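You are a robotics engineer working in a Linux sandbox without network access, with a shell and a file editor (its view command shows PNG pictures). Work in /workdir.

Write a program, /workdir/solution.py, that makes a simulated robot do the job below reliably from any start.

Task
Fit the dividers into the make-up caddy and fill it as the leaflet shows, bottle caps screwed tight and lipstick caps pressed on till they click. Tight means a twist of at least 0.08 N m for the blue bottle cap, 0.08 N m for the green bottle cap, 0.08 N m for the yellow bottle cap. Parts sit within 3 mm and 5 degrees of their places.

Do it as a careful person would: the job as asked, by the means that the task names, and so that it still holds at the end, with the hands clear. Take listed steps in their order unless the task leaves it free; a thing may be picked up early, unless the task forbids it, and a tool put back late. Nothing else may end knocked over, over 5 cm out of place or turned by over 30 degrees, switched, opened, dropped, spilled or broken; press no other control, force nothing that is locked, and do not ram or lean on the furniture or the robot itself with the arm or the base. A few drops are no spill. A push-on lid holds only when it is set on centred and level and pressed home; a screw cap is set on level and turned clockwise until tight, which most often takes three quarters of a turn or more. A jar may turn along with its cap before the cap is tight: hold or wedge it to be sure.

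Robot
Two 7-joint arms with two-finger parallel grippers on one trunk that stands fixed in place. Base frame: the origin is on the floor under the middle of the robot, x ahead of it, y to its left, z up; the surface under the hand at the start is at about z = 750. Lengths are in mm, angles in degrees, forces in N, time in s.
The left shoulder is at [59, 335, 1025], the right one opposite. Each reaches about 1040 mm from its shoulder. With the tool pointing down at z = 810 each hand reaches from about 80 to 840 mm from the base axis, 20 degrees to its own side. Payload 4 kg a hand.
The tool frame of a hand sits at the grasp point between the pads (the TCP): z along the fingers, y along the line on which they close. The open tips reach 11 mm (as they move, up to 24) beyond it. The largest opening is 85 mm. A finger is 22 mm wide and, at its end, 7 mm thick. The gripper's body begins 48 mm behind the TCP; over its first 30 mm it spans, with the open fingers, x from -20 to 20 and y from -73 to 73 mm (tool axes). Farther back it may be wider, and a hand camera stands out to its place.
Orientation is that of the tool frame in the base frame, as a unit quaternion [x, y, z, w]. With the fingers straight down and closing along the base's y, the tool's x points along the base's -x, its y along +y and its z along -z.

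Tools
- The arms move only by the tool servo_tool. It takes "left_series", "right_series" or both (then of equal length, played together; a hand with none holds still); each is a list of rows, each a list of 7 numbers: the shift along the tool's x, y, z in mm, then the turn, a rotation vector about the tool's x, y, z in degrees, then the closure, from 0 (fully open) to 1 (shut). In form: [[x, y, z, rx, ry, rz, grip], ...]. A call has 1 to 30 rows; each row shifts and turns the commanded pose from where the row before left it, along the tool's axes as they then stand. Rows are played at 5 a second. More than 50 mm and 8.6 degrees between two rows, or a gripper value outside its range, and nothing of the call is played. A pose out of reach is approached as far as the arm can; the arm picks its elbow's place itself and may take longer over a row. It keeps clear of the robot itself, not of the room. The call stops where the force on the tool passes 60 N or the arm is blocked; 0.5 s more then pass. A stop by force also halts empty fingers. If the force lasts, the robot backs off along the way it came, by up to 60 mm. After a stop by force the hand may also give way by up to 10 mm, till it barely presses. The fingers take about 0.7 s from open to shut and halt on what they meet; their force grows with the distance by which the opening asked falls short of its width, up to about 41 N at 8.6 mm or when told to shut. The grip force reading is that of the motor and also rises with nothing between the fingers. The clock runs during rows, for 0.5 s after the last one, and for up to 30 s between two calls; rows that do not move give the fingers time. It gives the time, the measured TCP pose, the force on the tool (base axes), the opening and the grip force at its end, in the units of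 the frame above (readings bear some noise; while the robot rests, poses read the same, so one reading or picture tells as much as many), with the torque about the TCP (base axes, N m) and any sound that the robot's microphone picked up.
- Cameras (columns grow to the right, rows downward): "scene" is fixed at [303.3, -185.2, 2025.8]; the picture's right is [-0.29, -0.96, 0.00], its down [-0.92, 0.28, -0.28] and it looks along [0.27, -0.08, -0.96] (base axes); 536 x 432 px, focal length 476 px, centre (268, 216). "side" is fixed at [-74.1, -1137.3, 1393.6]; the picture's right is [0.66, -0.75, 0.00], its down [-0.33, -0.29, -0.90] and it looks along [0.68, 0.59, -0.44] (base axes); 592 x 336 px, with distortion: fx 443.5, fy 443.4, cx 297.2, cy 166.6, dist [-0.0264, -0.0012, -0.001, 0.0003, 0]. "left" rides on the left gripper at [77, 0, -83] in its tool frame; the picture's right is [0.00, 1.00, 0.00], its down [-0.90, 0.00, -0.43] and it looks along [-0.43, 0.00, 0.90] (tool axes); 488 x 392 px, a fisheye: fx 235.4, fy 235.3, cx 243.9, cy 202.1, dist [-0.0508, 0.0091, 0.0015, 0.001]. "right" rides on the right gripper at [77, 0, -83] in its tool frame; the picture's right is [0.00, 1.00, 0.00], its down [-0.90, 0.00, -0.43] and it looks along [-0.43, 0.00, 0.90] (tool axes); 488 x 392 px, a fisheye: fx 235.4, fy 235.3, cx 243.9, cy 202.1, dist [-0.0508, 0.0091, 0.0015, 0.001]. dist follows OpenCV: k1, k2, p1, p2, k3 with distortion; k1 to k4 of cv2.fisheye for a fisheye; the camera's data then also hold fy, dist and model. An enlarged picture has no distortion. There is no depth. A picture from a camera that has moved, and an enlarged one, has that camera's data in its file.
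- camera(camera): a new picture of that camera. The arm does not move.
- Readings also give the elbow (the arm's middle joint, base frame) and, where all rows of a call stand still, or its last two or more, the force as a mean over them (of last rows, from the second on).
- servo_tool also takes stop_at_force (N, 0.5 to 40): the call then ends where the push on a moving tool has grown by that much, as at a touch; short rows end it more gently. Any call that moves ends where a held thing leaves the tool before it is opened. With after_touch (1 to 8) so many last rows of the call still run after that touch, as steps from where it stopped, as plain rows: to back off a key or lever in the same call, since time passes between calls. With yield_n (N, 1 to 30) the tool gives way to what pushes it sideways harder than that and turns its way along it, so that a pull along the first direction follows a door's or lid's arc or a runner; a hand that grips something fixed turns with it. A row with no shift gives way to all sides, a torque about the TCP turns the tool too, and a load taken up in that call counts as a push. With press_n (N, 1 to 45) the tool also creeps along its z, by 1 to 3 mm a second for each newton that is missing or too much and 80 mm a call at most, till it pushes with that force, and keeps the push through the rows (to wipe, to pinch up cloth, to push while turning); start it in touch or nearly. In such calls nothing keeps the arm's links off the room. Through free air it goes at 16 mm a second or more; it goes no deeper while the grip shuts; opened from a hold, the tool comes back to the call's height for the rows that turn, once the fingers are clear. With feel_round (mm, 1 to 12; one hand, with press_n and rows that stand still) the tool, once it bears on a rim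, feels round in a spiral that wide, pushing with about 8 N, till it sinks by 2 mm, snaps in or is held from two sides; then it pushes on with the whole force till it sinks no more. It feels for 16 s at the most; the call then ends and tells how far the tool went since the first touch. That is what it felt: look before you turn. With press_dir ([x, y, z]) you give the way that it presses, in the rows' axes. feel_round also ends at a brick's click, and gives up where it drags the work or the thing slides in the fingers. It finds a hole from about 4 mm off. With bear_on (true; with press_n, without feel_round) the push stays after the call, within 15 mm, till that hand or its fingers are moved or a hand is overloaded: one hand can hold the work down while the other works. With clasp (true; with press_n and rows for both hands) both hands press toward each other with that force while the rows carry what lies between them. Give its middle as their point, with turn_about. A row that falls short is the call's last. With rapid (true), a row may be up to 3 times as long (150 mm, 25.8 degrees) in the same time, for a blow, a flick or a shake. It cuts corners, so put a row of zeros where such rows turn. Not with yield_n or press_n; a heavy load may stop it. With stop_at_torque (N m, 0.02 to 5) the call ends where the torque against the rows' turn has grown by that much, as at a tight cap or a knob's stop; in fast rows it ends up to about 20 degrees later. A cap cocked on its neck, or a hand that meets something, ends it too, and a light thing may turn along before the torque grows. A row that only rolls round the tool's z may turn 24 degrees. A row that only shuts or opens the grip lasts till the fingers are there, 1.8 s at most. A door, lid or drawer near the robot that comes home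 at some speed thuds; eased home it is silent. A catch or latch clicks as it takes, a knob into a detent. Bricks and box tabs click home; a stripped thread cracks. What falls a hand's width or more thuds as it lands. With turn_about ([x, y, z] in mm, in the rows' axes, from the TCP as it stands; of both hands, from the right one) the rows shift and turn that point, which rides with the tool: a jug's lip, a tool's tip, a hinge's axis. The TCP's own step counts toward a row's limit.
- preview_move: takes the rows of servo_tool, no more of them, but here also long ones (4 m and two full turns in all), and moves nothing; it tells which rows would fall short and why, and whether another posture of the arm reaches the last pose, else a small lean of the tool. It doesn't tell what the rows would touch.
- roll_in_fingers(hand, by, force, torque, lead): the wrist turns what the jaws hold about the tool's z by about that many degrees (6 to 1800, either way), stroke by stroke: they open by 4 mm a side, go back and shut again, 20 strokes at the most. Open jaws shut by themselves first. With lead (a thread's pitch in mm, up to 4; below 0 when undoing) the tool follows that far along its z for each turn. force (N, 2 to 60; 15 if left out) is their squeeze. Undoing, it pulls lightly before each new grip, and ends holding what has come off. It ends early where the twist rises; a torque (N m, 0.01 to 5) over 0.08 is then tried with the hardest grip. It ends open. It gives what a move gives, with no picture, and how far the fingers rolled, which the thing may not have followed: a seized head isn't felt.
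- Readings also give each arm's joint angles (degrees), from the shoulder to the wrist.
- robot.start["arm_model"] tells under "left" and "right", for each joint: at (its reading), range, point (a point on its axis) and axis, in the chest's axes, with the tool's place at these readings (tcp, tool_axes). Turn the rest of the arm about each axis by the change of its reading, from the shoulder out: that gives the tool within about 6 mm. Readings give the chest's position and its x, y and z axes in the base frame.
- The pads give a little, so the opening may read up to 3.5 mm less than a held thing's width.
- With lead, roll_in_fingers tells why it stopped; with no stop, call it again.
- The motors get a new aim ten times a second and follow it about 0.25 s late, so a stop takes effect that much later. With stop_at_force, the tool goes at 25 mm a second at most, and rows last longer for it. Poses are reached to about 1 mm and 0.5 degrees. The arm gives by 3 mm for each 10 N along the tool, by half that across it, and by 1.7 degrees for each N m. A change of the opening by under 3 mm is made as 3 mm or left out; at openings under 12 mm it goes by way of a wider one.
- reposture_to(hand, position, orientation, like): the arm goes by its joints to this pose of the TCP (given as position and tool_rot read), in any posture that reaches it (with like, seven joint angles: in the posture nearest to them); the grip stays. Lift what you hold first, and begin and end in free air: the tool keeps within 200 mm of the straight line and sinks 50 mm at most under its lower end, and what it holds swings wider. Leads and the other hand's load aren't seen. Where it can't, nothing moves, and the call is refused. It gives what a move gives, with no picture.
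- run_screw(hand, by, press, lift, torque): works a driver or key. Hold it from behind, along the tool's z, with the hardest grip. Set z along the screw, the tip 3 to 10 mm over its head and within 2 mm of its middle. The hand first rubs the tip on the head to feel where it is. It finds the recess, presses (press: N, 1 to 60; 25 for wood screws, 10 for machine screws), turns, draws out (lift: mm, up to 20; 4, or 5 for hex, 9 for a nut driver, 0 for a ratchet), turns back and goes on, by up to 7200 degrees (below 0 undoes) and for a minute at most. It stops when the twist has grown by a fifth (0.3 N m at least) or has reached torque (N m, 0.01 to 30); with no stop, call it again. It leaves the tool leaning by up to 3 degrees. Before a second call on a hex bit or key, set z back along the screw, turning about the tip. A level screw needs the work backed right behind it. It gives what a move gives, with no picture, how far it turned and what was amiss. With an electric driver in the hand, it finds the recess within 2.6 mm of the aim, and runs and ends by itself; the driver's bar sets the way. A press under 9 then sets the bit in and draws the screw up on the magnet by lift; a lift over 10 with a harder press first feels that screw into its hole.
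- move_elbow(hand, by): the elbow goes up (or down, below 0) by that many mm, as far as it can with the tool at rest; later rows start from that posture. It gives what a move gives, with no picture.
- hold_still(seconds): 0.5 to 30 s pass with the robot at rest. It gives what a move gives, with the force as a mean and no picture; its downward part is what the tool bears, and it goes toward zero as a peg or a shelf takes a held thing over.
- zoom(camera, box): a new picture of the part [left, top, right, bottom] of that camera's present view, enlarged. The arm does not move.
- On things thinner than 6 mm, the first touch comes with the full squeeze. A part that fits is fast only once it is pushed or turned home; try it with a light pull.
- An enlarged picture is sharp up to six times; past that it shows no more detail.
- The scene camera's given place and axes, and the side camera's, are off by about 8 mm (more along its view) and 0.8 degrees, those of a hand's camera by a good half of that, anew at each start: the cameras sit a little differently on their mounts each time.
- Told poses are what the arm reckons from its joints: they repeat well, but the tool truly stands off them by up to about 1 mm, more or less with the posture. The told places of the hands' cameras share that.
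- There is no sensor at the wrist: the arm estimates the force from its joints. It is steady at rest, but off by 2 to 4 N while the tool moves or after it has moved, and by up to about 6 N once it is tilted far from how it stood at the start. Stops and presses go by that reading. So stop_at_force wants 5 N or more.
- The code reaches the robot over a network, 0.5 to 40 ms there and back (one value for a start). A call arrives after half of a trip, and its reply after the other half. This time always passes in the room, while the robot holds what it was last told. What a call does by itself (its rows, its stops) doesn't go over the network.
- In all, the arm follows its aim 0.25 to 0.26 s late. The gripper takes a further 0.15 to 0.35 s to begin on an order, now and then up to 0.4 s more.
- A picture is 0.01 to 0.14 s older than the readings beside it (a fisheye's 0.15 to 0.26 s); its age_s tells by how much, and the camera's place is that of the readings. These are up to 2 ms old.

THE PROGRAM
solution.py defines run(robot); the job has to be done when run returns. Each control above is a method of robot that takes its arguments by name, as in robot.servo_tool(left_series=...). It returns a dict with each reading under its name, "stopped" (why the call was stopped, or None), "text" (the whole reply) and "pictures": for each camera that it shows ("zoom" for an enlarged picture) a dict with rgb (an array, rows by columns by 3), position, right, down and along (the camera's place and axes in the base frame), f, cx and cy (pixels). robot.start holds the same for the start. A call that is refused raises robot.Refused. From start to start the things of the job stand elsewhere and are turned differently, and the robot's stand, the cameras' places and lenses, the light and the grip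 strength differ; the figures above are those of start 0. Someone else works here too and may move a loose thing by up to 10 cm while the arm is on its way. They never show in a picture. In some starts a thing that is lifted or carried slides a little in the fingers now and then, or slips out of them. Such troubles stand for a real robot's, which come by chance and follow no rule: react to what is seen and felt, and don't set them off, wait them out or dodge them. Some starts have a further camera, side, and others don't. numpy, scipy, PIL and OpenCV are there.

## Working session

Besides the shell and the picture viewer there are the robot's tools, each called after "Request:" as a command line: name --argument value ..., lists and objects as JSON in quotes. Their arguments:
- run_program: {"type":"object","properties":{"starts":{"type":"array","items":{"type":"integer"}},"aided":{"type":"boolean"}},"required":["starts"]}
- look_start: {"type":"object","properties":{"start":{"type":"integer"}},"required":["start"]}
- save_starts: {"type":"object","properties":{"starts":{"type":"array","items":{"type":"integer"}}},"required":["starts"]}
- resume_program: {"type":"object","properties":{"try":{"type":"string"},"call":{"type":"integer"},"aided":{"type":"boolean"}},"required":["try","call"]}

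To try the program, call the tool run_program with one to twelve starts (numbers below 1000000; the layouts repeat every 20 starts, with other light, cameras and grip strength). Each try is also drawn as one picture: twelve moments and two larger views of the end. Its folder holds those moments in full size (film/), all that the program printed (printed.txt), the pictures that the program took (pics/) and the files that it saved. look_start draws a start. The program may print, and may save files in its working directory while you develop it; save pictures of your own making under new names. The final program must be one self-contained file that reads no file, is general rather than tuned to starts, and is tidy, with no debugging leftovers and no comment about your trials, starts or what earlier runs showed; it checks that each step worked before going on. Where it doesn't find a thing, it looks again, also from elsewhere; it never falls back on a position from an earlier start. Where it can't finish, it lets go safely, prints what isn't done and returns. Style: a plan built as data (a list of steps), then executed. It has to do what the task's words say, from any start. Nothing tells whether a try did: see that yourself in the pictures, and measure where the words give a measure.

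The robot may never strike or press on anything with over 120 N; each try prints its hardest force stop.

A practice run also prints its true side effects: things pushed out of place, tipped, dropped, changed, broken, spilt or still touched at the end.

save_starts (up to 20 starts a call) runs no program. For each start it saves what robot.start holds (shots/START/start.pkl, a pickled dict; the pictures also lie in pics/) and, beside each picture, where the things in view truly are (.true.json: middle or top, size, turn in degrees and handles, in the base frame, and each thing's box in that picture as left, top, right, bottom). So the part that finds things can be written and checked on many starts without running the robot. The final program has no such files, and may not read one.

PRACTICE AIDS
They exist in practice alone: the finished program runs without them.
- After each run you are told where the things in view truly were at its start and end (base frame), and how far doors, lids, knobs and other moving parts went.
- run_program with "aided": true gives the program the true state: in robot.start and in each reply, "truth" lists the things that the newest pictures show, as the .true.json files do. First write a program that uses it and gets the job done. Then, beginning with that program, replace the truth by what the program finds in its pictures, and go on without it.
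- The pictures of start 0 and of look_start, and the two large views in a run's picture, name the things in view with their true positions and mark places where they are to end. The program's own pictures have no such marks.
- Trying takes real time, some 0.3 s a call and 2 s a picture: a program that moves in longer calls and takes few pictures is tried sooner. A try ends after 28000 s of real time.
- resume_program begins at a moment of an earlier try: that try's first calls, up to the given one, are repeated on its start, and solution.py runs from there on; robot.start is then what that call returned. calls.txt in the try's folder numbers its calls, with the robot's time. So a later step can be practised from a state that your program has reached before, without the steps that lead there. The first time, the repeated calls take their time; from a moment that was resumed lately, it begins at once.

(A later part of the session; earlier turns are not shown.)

```bash
cd /workdir; cat src/a_geometry.py
```

```text
"""Fit out and fill the make-up caddy with a two-armed robot.

The hand cameras are calibrated on the robot's own fingers. Things are found by colour and
measured by fitting their outlines in several pictures. PLAN lists the steps; each is carried
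out, checked with the cameras and, if need be, tried again. Units: mm, degrees, N, N m.
"""
import functools
import itertools
import re
from collections import Counter, namedtuple

import cv2
import numpy as np
from numpy.lib.stride_tricks import sliding_window_view
from scipy.ndimage import gaussian_filter1d
from scipy.spatial.transform import Rotation

DESK_Z, MAT_Z = 750.0, 756.0
GROOVES = (-48, 0, 48)  # along the rack
UP = np.array([0.0, 0.0, 1.0])


# ------------------------------------------------------------------ poses (4 x 4 matrices)

def pose_of(rotation=np.eye(3), position=(0, 0, 0)):
    pose = np.eye(4)
    pose[:3, :3], pose[:3, 3] = rotation, position
    return pose


def shift(x=0.0, y=0.0, z=0.0):
    return pose_of(position=(x, y, z))


def turn(x=0.0, y=0.0, z=0.0):
    return pose_of(Rotation.from_rotvec([x, y, z], degrees=True).as_matrix())


def inverse(pose):
    return pose_of(pose[:3, :3].T, -pose[:3, :3].T @ pose[:3, 3])


def carry(pose, points):
    return np.asarray(points, float) @ pose[:3, :3].T + pose[:3, 3]


def rotation_vector(pose):
    return Rotation.from_matrix(pose[:3, :3]).as_rotvec(degrees=True)


def unit(vectors):
    return vectors / (np.linalg.norm(vectors, axis=-1, keepdims=True) + 1e-12)


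def heading(vector):
    return np.degrees(np.arctan2(vector[1], vector[0]))


def level(angle):
    return np.array([np.cos(np.radians(angle)), np.sin(np.radians(angle)), 0.0])


def angle_between(a, b):
    return np.degrees(np.arccos(np.clip(unit(a) @ unit(b), -1, 1)))


def swing_between(a, b):
    """The rotation vector that turns one direction straight into another."""
    return unit(np.cross(a, b)) * angle_between(a, b)


def wrap(angle, period=360):
    return (angle + period / 2) % period - period / 2


# ------------------------------------------------------------------ shapes

class Solid:
    """A convex piece of one colour: a block with rounded corners and edges, or a cylinder."""

    FACES = unit(np.array([level(a) for a in range(0, 360, 45)] + [UP, -UP]))
    SPACING = 2.0

    def __init__(self, colour, size, heights, corner=0.0, fillet=0.0, at=(0, 0), clear_above=-np.inf, on_edge=False):
        if np.isscalar(size):
            size, corner = (size, size), size / 2
        self.colour, self.clear_above = colour, clear_above
        self.axes = [0, 2, 1] if on_edge else [0, 1, 2]
        arc = np.linspace(0, np.pi / 2, 9 if corner else 2)
        bend = np.linspace(0, np.pi / 2, 4 if fillet else 1)
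        corner = max(corner, fillet)
        points = []
        for sx, sy, b in itertools.product((1, -1), (1, -1), bend):
            radius, rise = corner - fillet * (1 - np.cos(b)), fillet * (1 - np.sin(b))
            x = at[0] + sx * (size[0] / 2 - corner + radius * np.cos(arc))
            y = at[1] + sy * (size[1] / 2 - corner + radius * np.sin(arc))
            for z in (heights[0] + rise, heights[1] - rise):
                points.append(np.c_[x, y, np.full(len(arc), z)])
        self.points = np.unique(np.vstack(points).round(4), axis=0)[:, self.axes]
        self.middle = np.array([at[0], at[1], np.mean(heights)])[self.axes]
        self.half, self.corner = np.array([*size, heights[1] - heights[0]]) / 2, corner
        self.limits = (self.points @ self.FACES.T).max(0)

    def outline(self, eye):
        """Points along the silhouette as seen from eye, and its outward normals there."""
        rays = self.points - eye
        ahead = unit(self.middle - eye)
        across = unit(np.cross(ahead, np.eye(3)[np.argmin(abs(ahead))]))
        flat = rays @ np.c_[across, np.cross(ahead, across)] / np.maximum(rays @ ahead, 1)[:, None]
        ring = self.points[cv2.convexHull(flat.astype(np.float32), returnPoints=False).ravel()]
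        sides = np.roll(ring, -1, 0) - ring
        normals = np.cross(sides, unit(ring - eye))
        lengths = np.linalg.norm(normals, axis=1)
        normals = unit(normals) * np.sign(np.sum(normals * (ring - self.middle), 1))[:, None]
        ends = np.cumsum(lengths)
        marks = np.arange(self.SPACING / 2, ends[-1], self.SPACING)
        k = np.searchsorted(ends, marks)
        points = ring[k] + sides[k] * (1 - (ends[k] - marks) / lengths[k])[:, None]
        clear = points[:, 2] > self.clear_above
        return points[clear], normals[k][clear]

    def distance(self, points):
        """Distance of points from the surface, below zero inside."""
        beyond = abs(points - self.middle)[:, self.axes] - self.half
        flat = beyond[:, :2] + self.corner
        side = np.linalg.norm(flat.clip(0), axis=1) + flat.max(1).clip(max=0) - self.corner
        both = np.c_[side, beyond[:, 2]]
        return np.linalg.norm(both.clip(0), axis=1) + both.max(1).clip(max=0)


def blocked(solids, pose, eye, points, reach=0.995):
    """Whether the rays from eye meet any of these pieces within reach times the way to the points."""
    if not solids:
        return np.zeros(len(points), bool)
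    faces = Solid.FACES @ pose[:3, :3].T
    rate = (faces @ (points - eye).T + 1e-9)[:, None]
    room = np.array([solid.limits for solid in solids]) - faces @ (eye - pose[:3, 3])
    when = room.T[:, :, None] / rate
    enter, leave = np.where(rate < 0, when, 0).max(0), np.where(rate > 0, when, reach).min(0)
    return np.any(enter < leave.clip(max=reach), 0)


class FingerEdges:
    """Straight edges of the open gripper that its camera sees against the desk (tool frame)."""

    colour = "black"
    # from, to, outward, number of samples; the other finger is the mirror image
    EDGES = [((6, 42.66, 11), (-6, 42.66, 11), (0, -1, 0), 10),
             ((-11, 42.66, 5), (-11, 42.66, -24.5), (0, -1, 0), 16),
             ((-11, 43.66, -26.47), (-11, 46.16, -26.47), (0, 0, -1), 4),
             ((9.82, 44.16, 9.17), (9.82, 47.66, 9.17), (0, 0, 1), 4),
             ((10.01, 8.9, -48.45), (10.01, 16, -48.45), (0, 0, 1), 8),
             ((10.01, 1.98, -50.05), (10.01, 6.72, -48.77), (0, 0, 1), 6)]
    FINE_EDGES = [((11, 44.25, 5), (11, 44.25, -24.5), (0, 1, 0), 12),
                  ((11, 44.96, -26.47), (11, 48.16, -26.47), (0, 0, 1), 4)]

    def __init__(self, fine):
        rows = [np.array([point, np.subtract(b, a), out]) * [1, side, 1]
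                for side in (1, -1) for a, b, out, n in self.EDGES + self.FINE_EDGES * fine
                for point in np.linspace(a, b, n)]
        self.points, self.along, self.outward = np.array(rows).transpose(1, 0, 2)

    def outline(self, eye):
        normals = unit(np.cross(self.along, self.points - eye))
        return self.points, normals * np.sign(np.sum(normals * self.outward, 1))[:, None]


def fingertip(opening):
    """How far the fingertips reach beyond the TCP."""
    return np.sqrt(57.49 ** 2 - (37 - (85.4 - opening) / 2) ** 2) - 33


@functools.cache
def hand_solids(opening):
    """The gripper, its camera and the wrist in the tool frame; the camera comes last."""
    tip, inner = fingertip(opening), opening / 2
    solids = [Solid("black", (40, 76), (-80, -48.5)), Solid("black", 92, (-310, -80)),
              Solid("black", (28, 50), (-125, -80), at=(-44, 0))]
    for side in (1, -1):
        pad = sorted((side * inner, side * (inner + 7)))
        solids += [Solid("black", (22, 12), pad, corner=5, at=(0, tip - 6), on_edge=True),
                   Solid("black", (22, 13), (tip - 37.5, tip - 5.5), at=(0, side * (inner + 6.5))),
                   Solid("black", (36, 30), (tip - 60, tip - 37.5), at=(0, side * (inner + 15))),
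                   Solid("black", (40, 34), (-100, tip - 60), at=(0, side * (max(inner, 20) + 17)))]
    return solids + [Solid("black", (62, 46), (-190, -75), at=(76, 0))]


def solids_of(kind, colour):
    """The pieces of a thing. Its origin is the middle of its foot."""
    if kind == "caddy":
        wall = dict(heights=(0, 38), fillet=2, clear_above=35.5)
        return ([Solid(colour, (128, 5), at=(0, y), **wall) for y in (-39.5, 39.5)]
                + [Solid(colour, (5, 74), at=(x, 0), **wall) for x in (-66.5, 66.5)])
    return {"rack": lambda: [Solid(colour, (142, 58), (0, 16), fillet=1)],
            "full rack": lambda: solids_of("rack", colour) + [
                Solid("pink", (4, 73), (6, 42), at=(x, 0)) for x in GROOVES],
            "long divider": lambda: [Solid(colour, (127, 36), (-2, 2), corner=3, at=(0, 18), on_edge=True)],
            "short divider": lambda: [Solid(colour, (73, 36), (-2, 2), corner=3, at=(0, 18), on_edge=True)],
            "bottle": lambda: [Solid(colour, (33, 33), (0, 62), corner=4, fillet=4), Solid(colour, 14.5, (62, 73))],
            "bottle cap": lambda: [Solid(colour, 26, (0, 20), fillet=1)],
            "closed bottle": lambda: solids_of("bottle", colour)[:1] + [Solid(colour, 26, (62, 82), fillet=1)],
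            "lipstick": lambda: [Solid(colour, 23.2, (0, 43), fillet=1), Solid("gold", 17.2, (43.5, 56)),
                                 Solid(colour, 12.3, (50, 71), fillet=6.1)],
            "lipstick cap": lambda: [Solid(colour, 23, (0, 35), fillet=1)],
            "closed lipstick": lambda: [Solid(colour, 23.1, (0, 77), fillet=1)]}[kind]()


class Thing:
    """A thing of the job and what is known of it."""

    def __init__(self, kind, colour, solids=None):
        self.colour = colour
        self.become(kind, solids)
        self.pose, self.refuted = None, []  # refuted: poses in which a close-up did not show it
        self.steady = False  # it stands on level ground
        self.checked = False  # it has been seen closely enough to be taken
        self.base, self.place = None, None  # what it has been put in or on, and its pose in that thing's frame

    def become(self, kind, solids=None):
        self.kind, self.solids = kind, solids or solids_of(kind, self.colour)
        points = np.vstack([solid.points for solid in self.solids])
        self.size = np.ptp(points, axis=0)
        self.middle = np.array([0, 0, self.size[2] / 2])
        self.corners = np.array(list(itertools.product(*zip(points.min(0), points.max(0)))))
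        self.__dict__.pop("skin", None)

    def __str__(self):
        return f"{self.colour} {self.kind}"

    @property
    def centre(self):
        return carry(self.pose, self.middle)

    @property
    def tilt(self):
        return angle_between(self.pose[:3, 2], UP)

    def body(self, pose=None):
        return self.solids, self.pose if pose is None else pose

    def flipped(self):
        """The change of pose that turns it upside down in its place."""
        return shift(*self.middle) @ turn(x=180) @ shift(*-self.middle)

    def levelled(self):
        """Its attitude on the nearest of its flat sides, or lying level if it is round."""
        up = self.pose[2, :3]
        side = up * (abs(up) == abs(up).max())
        if self.solids[0].corner > 10 and not side[2]:
            side = up * (1, 1, 0)
        return turn(*swing_between(self.pose[:3, :3] @ side, UP)) @ pose_of(self.pose[:3, :3])

    def rested(self, attitude, height):
        """Its pose in that attitude, above the origin, with its lowest point at that height."""
        centred = attitude @ shift(*-self.middle)
        return shift(z=height - self.lowest(centred)) @ centred

    def labelled(self, local):
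        """Which points, in its own frame, lie at the height of its white labels."""
        return (abs(local[:, 2] - 45) < 11) & self.kind.endswith("bottle")

    def distance(self, local):
        return np.min([solid.distance(local) for solid in self.solids], 0)

    def skin(self):
        """Points all over its surface, in its own frame."""
        axes = [np.linspace(a, b, int((b - a) / 2.5) + 2) for a, b in zip(self.corners[0], self.corners[-1])]
        points = np.stack(np.meshgrid(*axes), -1).reshape(-1, 3)
        return points[abs(self.distance(points) + 1) < 1.5]

    def gap(self, point):
        """How far a point in the room is from its surface, below zero inside."""
        return self.distance(carry(inverse(self.pose), [point]))[0]

    def lowest(self, pose):
        return min(carry(pose, solid.points)[:, 2].min() for solid in self.solids)
```

```bash
cd /workdir; cat src/b_vision.py
```

```text
# ------------------------------------------------------------------ pictures

# hue and saturation, with the desk taken as white
COLOURS = {"pink": (-9, 0.28), "wood": (30, 0.5), "red": (-2, 0.76), "gold": (39, 0.72),
           "purple": (299, 0.55), "green": (137, 0.35), "yellow": (49, 0.6), "cream": (35, 0.04),
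           "mat": (158, 0.22), "blue": (212, 0.51), "orange": (18, 0.74)}
CAMERA_MOUNT = shift(77, 0, -83) @ turn(y=-25.5) @ turn(z=90)


def chroma(hue, saturation):
    """Colour as a point in a plane, where the warm-cool axis of the light counts for less."""
    angle = np.radians(hue - 35)
    return np.stack([0.6 * saturation * np.cos(angle), saturation * np.sin(angle)], -1)


@functools.cache
def colour_table(colour, lenient):
    """From 0 to 1: how surely a pixel has that colour, by its shares of red and of green.
    The lenient table goes on falling away from the colour, so it also ranks tinted pixels."""
    red, green = (np.mgrid[:200, :200] + 0.5) / 200
    hsv = cv2.cvtColor(np.float32(np.dstack([red, green, (1 - red - green).clip(0)])), cv2.COLOR_RGB2HSV)
    seen = chroma(hsv[..., 0], hsv[..., 1])
    away = {name: np.linalg.norm(seen - chroma(*typical), axis=-1) for name, typical in COLOURS.items()}
    own = away.pop(colour)
    lead = np.min(list(away.values()), 0).clip(max=0.22) - own
    return np.float32(np.clip(0.5 + lead / 0.06, 0, 1) - lenient * own / 0.12)


def likeness(rgb, colour, lenient=False):
    red, green, blue = np.moveaxis(rgb, -1, 0)
    total = red + green + blue + 1e-4
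    table, lit = colour_table(colour, lenient), np.clip(total / 0.12 - 1.5, 0, 1)
    return lit * table[np.int32(199.9 * red / total), np.int32(199.9 * green / total)] + (1 - lit) * table[66, 66]


def camera_pose(picture):
    axes = np.array([picture["right"], picture["down"], picture["along"]]).T
    return pose_of(Rotation.from_matrix(axes).as_matrix(), picture["position"])


def pixels_of(lens, points):
    """Where points, given in a camera's frame, appear in its picture."""
    if lens.get("model") != "fisheye":
        flat = points[..., :2] / np.maximum(points[..., 2:], 1e-3)
    else:
        angle = np.arctan2(np.linalg.norm(points[..., :2], axis=-1), points[..., 2]).clip(max=1.5)
        bent = angle * (1 + sum(k * angle ** (2 * i + 2) for i, k in enumerate(lens["dist"])))
        flat = unit(points[..., :2]) * bent[..., None]
    return flat * [lens["f"], lens.get("fy", lens["f"])] + [lens["cx"], lens["cy"]]


class View:
    """A white-balanced picture, its camera's pose and the pieces of the robot that may be in it."""

    def __init__(self, picture, pose, white, hands=()):
        self.lens, self.pose, self.hands = picture, pose, list(hands)
        self.rgb = cv2.GaussianBlur(picture["rgb"].astype(np.float32) / np.float32(white), (0, 0), 0.6)
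        self.eye, self.wide, self.maps = pose[:3, 3], picture.get("model") == "fisheye", {}

    def pixels(self, points):
        return pixels_of(self.lens, carry(inverse(self.pose), points))

    def sample(self, image, points):
        """Values of an image of this view at a two-dimensional array of points in the room."""
        at = (self.pixels(points) - 0.5).clip(-9, 9999).astype(np.float32)
        return cv2.remap(image, at[..., 0], at[..., 1], cv2.INTER_LINEAR, borderMode=cv2.BORDER_REPLICATE)

    def colour_map(self, colour):
        if colour not in self.maps:
            self.maps[colour] = likeness(self.rgb, colour)
        return self.maps[colour]

    def shows(self, points, bodies=()):
        """Which points lie in the picture, with neither the robot nor these bodies in front."""
        at = self.pixels(points)
        seen = np.all((at > 4) & (at < np.array(self.rgb.shape[1::-1]) - 4), 1)
        if self.wide:
            seen &= np.linalg.norm(at - [self.lens["cx"], self.lens["cy"]], axis=1) < self.lens["f"]
        for solids, pose in self.hands + list(bodies):
            seen[seen] = ~blocked(solids, pose, self.eye, points[seen])
        return seen

    def grain(self, points):
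        """The size of a pixel at these points."""
        return np.linalg.norm(points - self.eye, axis=-1) / self.lens["f"]

    def edges(self, points, normals, reach, colour, labelled):
        """How far out along each normal a piece of that colour ends; NaN where no edge is seen.
        Where the piece is labelled, a strong edge between any colours will do."""
        step = 0.5 * self.grain(points).mean()
        margin = 4 if self.wide else 6
        count = max(int(reach / step), 4) + margin
        offsets = np.arange(-count, count + 1) * step
        lines = points[:, None] + offsets[:, None] * normals[:, None]
        beside = np.cross(normals, unit(points - self.eye))[:, None] * step * 2
        spread = (0,) if self.wide else (-1.5, 0, 1.5)
        rgb = np.mean([self.sample(self.rgb, lines + k * beside) for k in spread], 0)
        slope = gaussian_filter1d(rgb, 1.5, axis=1, order=1)[:, margin:-margin]
        smooth = gaussian_filter1d(rgb, 1.5, axis=1)
        if colour == "black":
            strength = slope.mean(2)
        elif colour == "cream":
            strength = -slope.mean(2) * (likeness(smooth, colour)[:, :-2 * margin] > 0.3)
        else:
            like = likeness(smooth, colour, lenient=not self.wide)
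            ends = like[:, :-2 * margin] - like[:, 2 * margin:] > 0.4
            strength = np.linalg.norm(slope, axis=2) * np.maximum(ends, 0.25 * labelled[:, None])
        offsets = offsets[margin:-margin]
        best = np.argmax(strength * (1 - 0.5 * (offsets / offsets[-1]) ** 2), 1)
        inner = best.clip(1, len(offsets) - 2)
        before, peak, after = (strength[np.arange(len(best)), inner + k] for k in (-1, 0, 1))
        fine = np.clip(0.5 * (before - after) / np.minimum(before - 2 * peak + after, -1e-9), -1, 1)
        return np.where((peak > 0.007) & (inner == best), offsets[inner] + fine * step, np.nan)


# ------------------------------------------------------------------ fitting outlines

# A thing, its expected pose, and how far (x, y, z in mm, then degrees) it may be off in a frame.
Guess = namedtuple("Guess", "thing pose frame spread")
Match = namedtuple("Match", "pose score")
SLIDING = (5, 5, 0.01, 0.01, 0.01, 8)
HOLLOW = 0.15  # a cap's open end is darker in the middle by more than this share, its top by less


def resting(thing, pose=None, spread=SLIDING):
    pose = thing.pose if pose is None else pose
    return Guess(thing, pose, shift(*carry(pose, thing.middle)), spread)


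def visible_outline(view, solid, pose, bodies):
    """The part of a piece's silhouette that stands out in a view, in the base frame."""
    points, normals = solid.outline(carry(inverse(pose), view.eye))
    points, normals = carry(pose, points), normals @ pose[:3, :3].T
    bodies = [([other for other in solids if other is not solid], place) for solids, place in bodies]
    beside = points + normals * 0.8
    keep = view.shows(points, bodies) & view.shows(beside)
    for solids, place in bodies:
        keep &= ~blocked([other for other in solids if other.colour == solid.colour], place, view.eye, beside, 9)
    return points[keep], normals[keep]


def fit(guess, views, others=(), reaches=(6, 3, 1.5, 1)):
    """Move the guessed thing till its outline lies on the edges in all views.

    Each view's edges may be biased, and each but the first may be slightly out of place.
    The match's score is the share of the outline that an edge confirms."""
    thing, frame = guess.thing, guess.frame
    spread = np.concatenate([guess.spread] + [[0.5 if k else 0.01] * 3 + [0.3] for k in range(len(views))])
    state, pose = np.zeros(len(spread)), guess.pose
    for reach in (*reaches, reaches[-1]):
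        rows, gaps, grains = [np.zeros((0, len(state)))], [[]], [[]]
        for at, view in zip(range(6, len(state), 4), views):
            bodies = [(solids, shift(*state[at:at + 3]) @ place) for solids, place in (thing.body(pose), *others)]
            for solid in thing.solids:
                points, normals = visible_outline(view, solid, bodies[0][1], bodies)
                if len(points) < 3:
                    continue
                grain, labelled = view.grain(points), thing.labelled(carry(inverse(pose), points))
                row = np.zeros((len(points), len(state)))
                row[:, :3] = normals @ frame[:3, :3]
                row[:, 3:6] = np.radians(np.cross(points - carry(frame, state[:3]), normals)) @ frame[:3, :3]
                row[:, at:at + 3], row[:, at + 3] = normals, grain
                rows.append(row)
                grains.append(grain)
                gaps.append(view.edges(points, normals, reach, solid.colour, labelled) - state[at + 3] * grain)
        rows, gaps, grains = np.vstack(rows), np.concatenate(gaps), np.concatenate(grains)
        score = np.sum(abs(gaps) < 0.4 + 0.6 * grains) / max(len(gaps), 15 * len(views))
        found = np.isfinite(gaps)
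        rows, gaps, noise = rows[found], gaps[found], np.maximum(0.7 * grains[found], reach / 4)
        change = np.zeros(len(state))
        for _ in range(5):
            weighted = rows.T / (noise ** 2 + (gaps - rows @ change) ** 2) / 2
            change = np.linalg.solve(weighted @ rows + np.diag(spread ** -2.0), weighted @ gaps - state / spread ** 2)
        state += change
        pose = frame @ shift(*state[:3]) @ turn(*state[3:6]) @ inverse(frame) @ guess.pose
    return Match(pose, score)


def best_of(matches):
    return max(matches, key=lambda match: match.score, default=Match(None, 0))


def calibrate(picture):
    """From a close-up of the open fingers over the desk: the camera's true pose in the tool
    frame with its score, and the desk's colour."""
    white = np.median(picture["rgb"][20:200, 150:340].reshape(-1, 3), 0)
    view = View(picture, CAMERA_MOUNT, white)
    coarse, fine = (Thing("fingers", "black", [FingerEdges(f)]) for f in (False, True))
    spread, matches = (4, 4, 8, 0.6, 0.6, 0.6), []
    for depth in (0, -8, 8):
        start = CAMERA_MOUNT @ shift(z=depth) @ inverse(CAMERA_MOUNT)
        rough = fit(Guess(coarse, start, CAMERA_MOUNT, spread), [view], reaches=(11, 7, 4, 2, 1))
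        matches.append(fit(Guess(fine, rough.pose, CAMERA_MOUNT, spread), [view], reaches=(0.8, 0.5, 0.3)))
    best = best_of(matches)
    return Match(inverse(best.pose) @ CAMERA_MOUNT, best.score), white


def mark_contrast(thing, pose, views, others):
    """How plainly the ribs, the slots or the hollow end of a thing show where they are in this pose."""
    across = np.linspace(-4.5, 4.5, 25)
    if thing.kind == "caddy":
        lines = [[(x, y - 7, z) for y in across] for x in (-62.5, 62.5) for z in (12, 18, 24, 30)]
    elif thing.kind == "short divider":
        lines = [[(x - 5, 0, z) for x in across] for z in (13.5, 15, 16.5)]
    elif thing.kind == "long divider":
        lines = [[(x + slot, 0, z) for x in across] for slot in (-22, 22) for z in (24, 28, 32)]
    else:
        lines = [np.outer(across * thing.size[0] / 10, level(angle)) - UP for angle in range(0, 180, 20)]
        others = [*others, thing.body(pose)]
    points, seen = carry(pose, lines), []
    for view in views:
        clear = view.shows(points.reshape(-1, 3), others).reshape(points.shape[:2]).all(1)
        light = np.log(view.sample(view.rgb, points).max(2) + 0.05)
        dip = np.linspace(light[:, 0], light[:, -1], len(across)).T - light
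        seen += list((np.median(dip, 1) if "cap" in thing.kind else dip.std(1))[clear])
    return np.mean(seen) if seen else HOLLOW if "cap" in thing.kind else np.nan


def right_way_round(thing, views, others):
    """Of the poses that share a thing's outline, the one in which its marks show; None if unclear."""
    poses = [thing.pose] + [thing.pose @ turn(z=180)] * (thing.kind in ("caddy", "short divider"))
    poses += [pose @ thing.flipped() for pose in poses if thing.kind != "caddy"]
    contrasts = [mark_contrast(thing, pose, views, others) for pose in poses]
    ranked = np.sort([0.01] + contrasts)
    return poses[np.argmax(contrasts)] if ranked[-1] > 1.6 * ranked[-2] else None
```

```bash
cd /workdir; cat src/c_search.py src/d_arm.py
```

```text
# ------------------------------------------------------------------ searching the desk

class Mat:
    """The rectangle of the mat."""

    def __init__(self, corners):
        (x, y), size, angle = cv2.minAreaRect(np.float32(corners))
        if abs(wrap(angle, 180)) > 45:
            size, angle = size[::-1], angle + 90
        self.pose, self.half = shift(x, y, MAT_Z) @ turn(z=wrap(angle, 180)), np.array(size) / 2

    def overhang(self, points):
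        """How far points lie beyond the far or side edges, where the furnishings stand."""
        local = carry(inverse(self.pose), points)
        beyond = np.maximum(local[..., 0] - self.half[0], abs(local[..., 1]) - self.half[1])
        return np.minimum(beyond, local[..., 0] + self.half[0]).clip(0)

    def room(self, points):
        """How far points stay from the trolley on the left, the leaflet behind and the heap on the right."""
        x, y, z = carry(inverse(self.pose), points).T
        trolley = np.maximum(self.half[1] + 62 - y, -60 - x)
        leaflet = np.maximum(0.84 * (self.half[0] + 10 - x) + 0.54 * z, abs(y) - 240)
        return np.min([trolley, leaflet, 0.7 * (self.half[1] + 30 + y + z)], 0)

    def margin(self, point):
        """How far a point lies inside the edge, below zero off the mat."""
        return np.min(self.half - abs(carry(inverse(self.pose), point)[:2]))

    def support(self, point):
        return MAT_Z if self.margin(point) > 0 else DESK_Z


class Survey:
    """Several wide views laid over each other in level slices above the desk."""

    CELL = 3.0
    GRID = np.stack(np.meshgrid(np.arange(240, 960, CELL), np.arange(-600, 552, CELL), indexing="ij"), -1)
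    HEIGHTS = np.array([755.0, 765.0, 775.0, 785.0, 795.0, 808.0, 821.0])

    def __init__(self, views, mat=None):
        self.views, self.slices, self.votes = views, {}, {}
        self.mat = mat or self.find_mat()

    def overlay(self, images, z):
        """The mean of one image a view in the plane at z; near and steep views count most."""
        if z not in self.slices:
            points = np.dstack([self.GRID, np.full(self.GRID.shape[:2], z)])
            self.slices[z] = []
            for view in self.views:
                coarse = points[1::3, 1::3]
                away = np.linalg.norm(coarse - view.eye, axis=2)
                weight = view.shows(coarse.reshape(-1, 3)).reshape(away.shape) * (200 / away) ** 3
                at = (view.pixels(points) - 0.5).clip(-9, 9999).astype(np.float32)
                self.slices[z].append((at, cv2.resize(weight.astype(np.float32), points.shape[1::-1])))
        total = sum(cv2.remap(image, at, None, cv2.INTER_LINEAR) * weight
                    for image, (at, weight) in zip(images, self.slices[z]))
        return total / (0.01 + sum(weight for _, weight in self.slices[z]))

    def vote(self, colour, z):
        if (colour, z) not in self.votes:
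            self.votes[colour, z] = self.overlay([view.colour_map(colour) for view in self.views], z)
        return self.votes[colour, z]

    def find_mat(self):
        mask = cv2.morphologyEx(np.uint8(self.vote("mat", self.HEIGHTS[0]) > 0.45), cv2.MORPH_OPEN, np.ones((5, 5)))
        count, labels, stats, _ = cv2.connectedComponentsWithStats(mask)
        if count < 2 or stats[1:, 4].max() * self.CELL ** 2 < 50000:
            return None
        return Mat(self.GRID[labels == 1 + np.argmax(stats[1:, 4])])

    def windows(self, image, cells, thing, z):
        """For each cell the square of an image round it that can hold the thing, as a row;
        and the points of such a square at the origin."""
        count = int(np.linalg.norm(thing.size) / 2 / self.CELL) + 4
        x, y = np.mgrid[-count:count + 1, -count:count + 1] * self.CELL
        rows = sliding_window_view(np.pad(np.float32(image), count), x.shape)[cells].reshape(-1, x.size)
        return rows, np.c_[x.ravel(), y.ravel(), np.full(x.size, z)]

    @staticmethod
    def peaks(scores, places, poses, count):
        """The best few distinct poses from a table of scores by place and by orientation."""
        least, found = max(0.05, 0.4 * scores.max(initial=0)), []
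        while len(found) < count and scores.max(initial=0) > least:
            i, k = np.unravel_index(np.argmax(scores), scores.shape)
            found.append(shift(*places[i]) @ poses[k])
            alike = [np.linalg.norm(rotation_vector(inverse(poses[k]) @ pose)) < 50 for pose in poses]
            scores[np.ix_(np.linalg.norm(places - places[i], axis=1) < 30, alike)] = 0
        return found

    def blobs(self, thing, attitude, foot, yaws):
        """Likely poses of a thing in one attitude: its colour fills the inside, but not a shell."""
        poses = [thing.rested(turn(z=yaw) @ attitude, foot) for yaw in yaws]
        strongest = np.max([self.vote(thing.solids[-1].colour, z) for z in self.HEIGHTS], 0)
        cells = cv2.dilate(np.float32(strongest), np.ones((7, 7))) > 0.55
        cells &= self.mat.overhang(np.dstack([self.GRID, strongest])) < 130
        scores, volume = 0, 1e-6
        for z in self.HEIGHTS:
            votes = sum(self.vote(colour, z) for colour in {solid.colour for solid in thing.solids})
            rows, points = self.windows(votes, cells, thing, z)
            local = np.vstack([carry(inverse(pose), points) for pose in poses])
            depth = thing.distance(local)
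            inside = np.float32((depth < 0) & ~thing.labelled(local)).reshape(len(poses), -1)
            shell = np.float32((depth > 4) & (depth < 9) & (z > foot)).reshape(len(poses), -1)
            scores, volume = scores + rows @ inside.T - 0.8 * (rows * rows * rows) @ shell.T, volume + inside.sum(1)
        return self.peaks(scores / volume, self.GRID[cells], poses, 6)

    def rims(self, caddy):
        """Likely poses of the caddy: its rim is a rectangle of thin bright lines."""
        lights = [np.log(view.rgb.min(2) + 0.1) for view in self.views]
        ridges = [np.tanh(8 * (light - cv2.GaussianBlur(light, (0, 0), 3))) for light in lights]
        x, y = np.mgrid[-28:29, -28:29] * self.CELL
        points, found = np.c_[x.ravel(), y.ravel(), np.full(x.size, 30)], []
        for foot in (DESK_Z, MAT_Z):
            ridge, scores = self.overlay(ridges, foot + 36), []
            poses = [shift(z=foot) @ turn(z=yaw) for yaw in range(0, 180, 4)]
            for pose in poses:
                walls = [np.float32(s.distance(points @ pose[:3, :3]) < 0).reshape(x.shape) for s in caddy.solids]
                sides = [cv2.filter2D(ridge, -1, wall / wall.sum()).ravel() for wall in walls]
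                scores.append(np.mean(sides, 0) + np.min(sides, 0))
            found += self.peaks(np.transpose(scores), self.GRID.reshape(-1, 2), poses, 2)
        return found

    def candidates(self, thing, known, thorough):
        """Poses in which a thing may stand or lie; if thorough, also leaning and on top of others."""
        if thing.kind == "caddy":
            return self.rims(thing)
        if "rack" in thing.kind:
            return self.blobs(thing, np.eye(4), MAT_Z, range(0, 180, 6))
        if "divider" in thing.kind:
            poses = [shift(*rack.centre[:2], MAT_Z + 6) @ turn(z=heading(rack.pose[:, 0])) @ shift(x) @ turn(z=90)
                     for rack in known if rack.kind == "rack" for x in GROOVES]
            leaning = [turn(x=angle) for angle in (0, 20, 45, 70)] + [turn(y=a) @ turn(x=90) for a in (15, 35, 60, 90)]
        else:
            poses = self.blobs(thing, np.eye(4), MAT_Z - 2, range(0, 90, 15) if thing.kind.endswith("bottle") else [0])
            leaning = [turn(x=25), turn(x=50), turn(x=70), turn(x=115)]
        lying = range(0, 180 if "cap" in thing.kind or "divider" in thing.kind else 360, 15)
        poses += self.blobs(thing, turn(x=90), DESK_Z + 3, lying)
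        if thorough:
            poses += [pose for foot in (772, 793) for attitude in (np.eye(4), turn(x=90))
                      for pose in self.blobs(thing, attitude, foot, lying)]
            poses += [pose for lean in leaning for pose in self.blobs(thing, lean, MAT_Z, range(0, 360, 15))]
        return poses

    def match(self, thing, pose, known):
        """The fit from that pose. It counts for nothing inside another thing, and for less
        among the furnishings and where it has been refuted."""
        centre = carry(pose, thing.middle)
        views = sorted((v for v in self.views if v.shows(centre[None])[0]), key=lambda v: v.grain(centre))[:5]
        if len(views) < 2:
            return Match(pose, 0)
        near = [other for other in known if other.base is not thing and np.linalg.norm(other.centre - centre) < 120]
        contents = [other.body(pose @ other.place) for other in known if other.base is thing]
        tilt = 0.01 if contents else 1 if thing.size[0] > 130 else 12
        pose, score = fit(resting(thing, pose, (8, 8, 4, tilt, tilt, 15)), views,
                          [other.body() for other in near] + contents, (8, 6, 4, 2))
        centre = carry(pose, thing.middle)
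        inside = any(other.gap(centre) < thing.size.min() / 4 for other in near if other.colour == thing.colour)
        refuted = any(np.linalg.norm(carry(other, thing.middle) - centre) < 8
                      and abs(other[:3, 2] @ pose[:3, 2]) > 0.95 for other in thing.refuted)
        return Match(pose, 0 if inside else score - 0.15 * refuted - self.mat.overhang(centre) / 400)

    def find(self, thing, known, likely=(), thorough=False):
        """The best match for a thing among the known ones; a good one at a likely pose will do."""
        best = best_of(self.match(thing, pose, known) for pose in likely)
        if best.score > 0.75:
            return best
        return best_of([best] + [self.match(thing, pose, known) for pose in self.candidates(thing, known, thorough)])


# ------------------------------------------------------------------ the arms

class Fault(Exception):
    """Something went wrong that another try may mend, if need be after looking for a thing."""

    def __init__(self, message, missing=None):
        super().__init__(message)
        self.missing = missing


DOWN = turn(y=180)  # fingers down, camera on the robot's side
CLEAR_Z = 850.0  # whatever stays above this height passes over all the things


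def tool_pose(position, yaw, lean=0.0):
    """Fingers down and turned by yaw, then leant so that they point towards the camera's side."""
    return shift(*position) @ turn(z=yaw) @ DOWN @ turn(y=lean)


def yaw_and_lean(pose):
    """Split a tool's orientation into a turn about the vertical and a level rotation vector."""
    lean = swing_between(-UP, pose[:3, 2])
    return heading(-(turn(*-lean) @ pose)[:3, 0]), lean


class Arm:
    """One arm with its gripper and camera."""

    UPPER, FORE, WRIST = 420.8, 314.4, 309.0
    SPAN = 85.2
    BERTH = 12.0  # to be given to the furnishings
    EXTREMES = [(107, y, z) for y in (-23, 23) for z in (-75, -190)] + [(0, -73, -60), (0, 73, -60)]

    def __init__(self, robot, name):
        self.robot, self.name = robot, name
        self.side = 1 if name == "left" else -1
        start = robot.start
        chest = pose_of(np.transpose(start["chest axes"]), start["chest position"])
        self.shoulder = carry(chest, start["arm_model"][name]["point"][1])
        self.lens = start["pictures"][name]
        self.mount, self.white = CAMERA_MOUNT, (1, 1, 1)
        self.closure, self.clicked = 0.0, False
        self.held, self.hold, self.width = None, None, 0  # the load, its pose in the tool frame, its width
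        self.aim = None  # the load's goal in the frame of its base
        self.mat = None
        self.note(start)

    def note(self, reply):
        """Take over the readings of a reply."""
        self.reply, self.settled = reply, False
        rotation = Rotation.from_quat(reply[self.name + "_tool_rot"]).as_matrix()
        self.pose = pose_of(rotation, reply[self.name + "_position"])
        self.opening = max(reply[self.name + "_grip_width"], 0)
        self.torque = reply[self.name + "_moment"][2]
        self.clicked |= bool(re.search(r"heard:.*(snap|click)", reply.get("text", "")))
        if self.held:
            self.held.pose = self.pose @ self.hold

    def wait(self):
        self.note(self.robot.hold_still(seconds=0.5))

    def keep_hold(self):
        """Make sure that the load is still between the fingers."""
        if self.held and self.opening < self.width - 3:
            thing, self.held = self.held, None
            raise Fault(f"the {thing} has slipped from the fingers", thing)

    # what the arm can reach

    def twist(self, pose):
        """Roughly the last joint's angle: zero with the camera facing away from the shoulder."""
        return wrap(yaw_and_lean(pose)[0] - heading(pose[:3, 3] - self.shoulder) - 180)

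    def posture(self, pose):
        """Where the wrist is in that pose, and the elbow if it is held high."""
        wrist = pose[:3, 3] - self.WRIST * pose[:3, 2]
        span, along = np.linalg.norm(wrist - self.shoulder), unit(wrist - self.shoulder)
        slope = np.arccos(np.clip((span ** 2 + self.FORE ** 2 - self.UPPER ** 2) / (2 * span * self.FORE), -1, 1))
        return wrist, wrist - self.FORE * (along * np.cos(slope) - unit(UP - along * along[2]) * np.sin(slope))

    def room(self, pose):
        """How far the hand and the forearm stay from the furnishings, even with the elbow swung out."""
        if self.mat is None:
            return np.inf
        wrist, elbow = self.posture(pose)
        links = np.vstack([np.linspace(wrist, elbow + (0, 60 * self.side, 0), 6), carry(pose, (0, 0, -80))])
        return min(self.mat.room(links).min() - 50, self.mat.room(carry(pose, self.EXTREMES)).min())

    def strain(self, pose):
        """How awkward a pose is for this arm; infinite out of reach."""
        wrist, elbow = self.posture(pose)
        span, twist = np.linalg.norm(wrist - self.shoulder), abs(self.twist(pose))
        bend = angle_between(wrist - elbow, pose[:3, 2])
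        if not 310 < span < 722 or wrist[0] < 200 or bend > 104 or twist > 162:
            return np.inf
        return (max(span - 690, 0) / 30 + max(twist - 110, 0) / 50 + max(20 - bend, 0) / 10
                + (max(self.BERTH - self.room(pose), 0) / 2.5) ** 2)

    def swerved(self, pose, room):
        """That pose, drawn towards the middle of the desk till it has that much room."""
        for _ in range(30):
            if self.room(pose) >= room:
                break
            pose = shift(*5 * unit((450, 0, 950) - pose[:3, 3])) @ pose
        return pose

    def raised(self, pose, opening, load=None):
        """That pose, lifted till the hand and its load (a thing and its hold) clear everything."""
        lowest = min(carry(pose, solid.points)[:, 2].min() for solid in hand_solids(round(opening)))
        if load:
            lowest = min(lowest, load[0].lowest(pose @ load[1]))
        return shift(z=max(CLEAR_Z - lowest, 0)) @ pose

    # moving

    def play(self, poses, **options):
        """Pass through these poses, one a row. Returns why the robot stopped early, or None."""
        return self.steps([inverse(a) @ b for a, b in zip([self.pose] + poses, poses)], **options)

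    def steps(self, steps, **options):
        """Make these steps in the tool's own frame."""
        rows = [[*step[:3, 3].tolist(), *rotation_vector(step).tolist(), self.closure] for step in steps]
        for k in range(0, len(rows), 30):
            self.note(self.robot.servo_tool(**{self.name + "_series": rows[k:k + 30]}, **options))
            self.keep_hold()
            if self.reply["stopped"]:
                return self.reply["stopped"]
        return None

    def way(self, start, goal, pace):
        """Poses along a straight way, with the yaw changing the way round that the wrist allows."""
        (yaw, lean), (goal_yaw, goal_lean) = yaw_and_lean(start), yaw_and_lean(goal)
        twist = self.twist(start)
        if abs(twist) > 150:
            twist += 360 * round((-self.side * self.reply[self.name + "_joint angles"][6] - twist) / 360)
        swing = wrap(goal_yaw - yaw)
        if abs(swing) > 15:
            sweep = heading(goal[:3, 3] - self.shoulder) - heading(start[:3, 3] - self.shoulder)
            swing = self.twist(goal) - twist + sweep
        step = goal[:3, 3] - start[:3, 3]
        count = max(np.linalg.norm(step) / pace, (abs(swing) + np.linalg.norm(goal_lean - lean)) / 8.2, 1)
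        return [shift(*start[:3, 3] + share * step) @ turn(*lean + share * (goal_lean - lean))
                @ turn(z=yaw + share * swing) @ DOWN for share in np.linspace(0, 1, int(np.ceil(count)) + 1)[1:]]

    def follow(self, poses, within=2.5):
        """Move through free air and make sure of arriving."""
        goal = poses[-1]
        for _ in range(3):
            stopped = self.play(poses + [goal])
            error = inverse(goal) @ self.pose
            off = max(np.linalg.norm(error[:3, 3]), 2 * np.linalg.norm(rotation_vector(error)))
            if stopped or off < within or off > 25:
                break
            poses = self.way(self.pose, goal, 10)
        if stopped or off > 6:
            raise Fault(f"the {self.name} arm did not arrive ({stopped or 'out of reach'})")

    def move(self, goal, pace=25, within=2.5):
        self.follow(self.way(self.pose, goal, pace), within)

    def rise(self):
        """Go straight up till the hand and its load clear everything."""
        self.move(self.raised(self.pose, self.opening, self.held and (self.held, self.hold)), 12)

    def travel(self, goal):
        """Go up, across above all things, and down to the goal."""
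        load = self.held and (self.held, self.hold)
        pace = 30 if load else 40
        start, end = (self.raised(pose, self.opening, load) for pose in (self.pose, goal))
        room = min(self.room(start), self.room(end), self.BERTH) - 3
        across = [self.raised(self.swerved(pose, room), self.opening, load) for pose in self.way(start, end, pace)]
        poses = [pose for a, b in zip([start] + across, across) for pose in self.way(a, b, 48)]
        if start[2, 3] > self.pose[2, 3] + 1:
            poses = self.way(self.pose, start, 20) + [start] + poses
        if end[2, 3] > goal[2, 3] + 1:
            poses += [end] + self.way(end, goal, 20)
        self.follow(poses)

    def feel(self, goal, pace, force):
        """Move straight towards the goal till something pushes back. Returns whether it did."""
        return bool(self.play(self.way(self.pose, goal, pace), stop_at_force=force))

    def press(self, force, **options):
        self.steps([np.eye(4)] * 5, press_n=force, **options)

    def roll(self, angle, pace, **options):
        """Turn about the tool's z, clockwise for a hand that points down."""
        count = max(int(np.ceil(abs(angle) / pace)), 1)
        return self.steps([turn(z=angle / count)] * count, **options)

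    def grip(self, opening):
        closure = float(np.clip(1 - opening / self.SPAN, 0, 1))
        if closure != self.closure:
            self.closure = closure
            self.play([self.pose])

    def let_go(self, opening):
        self.held = None
        self.grip(opening)

    # looking

    def picture(self, box=None):
        if not self.settled:
            self.wait()
        self.settled = True
        if box is None:
            picture = self.robot.camera(camera=self.name)["pictures"][self.name]
        else:
            picture = self.robot.zoom(camera=self.name, box=[int(edge) for edge in box])["pictures"]["zoom"]
        self.pose[:3, :3] = (camera_pose(picture) @ inverse(CAMERA_MOUNT))[:3, :3]
        return picture

    def look(self, points=None, at_load=False):
        """A wide view, or a close-up that holds these points."""
        box = None
        if points is not None:
            at = pixels_of(self.lens, carry(inverse(self.pose @ self.mount), points))
            half = np.clip(np.ptp(at, axis=0).max() / 2 + 14, 42, 190)
            middle = np.clip((at.min(0) + at.max(0)) / 2, half, np.array(self.lens["rgb"].shape[1::-1]) - half)
            box = np.r_[middle - half, middle + half]
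        picture = self.picture(box)
        hands = [(hand_solids(round(self.opening))[:-1], self.pose.copy())]
        if self.held and not at_load:
            hands.append(self.held.body(self.pose @ self.hold))
        return View(picture, self.pose @ self.mount, self.white, hands)
```

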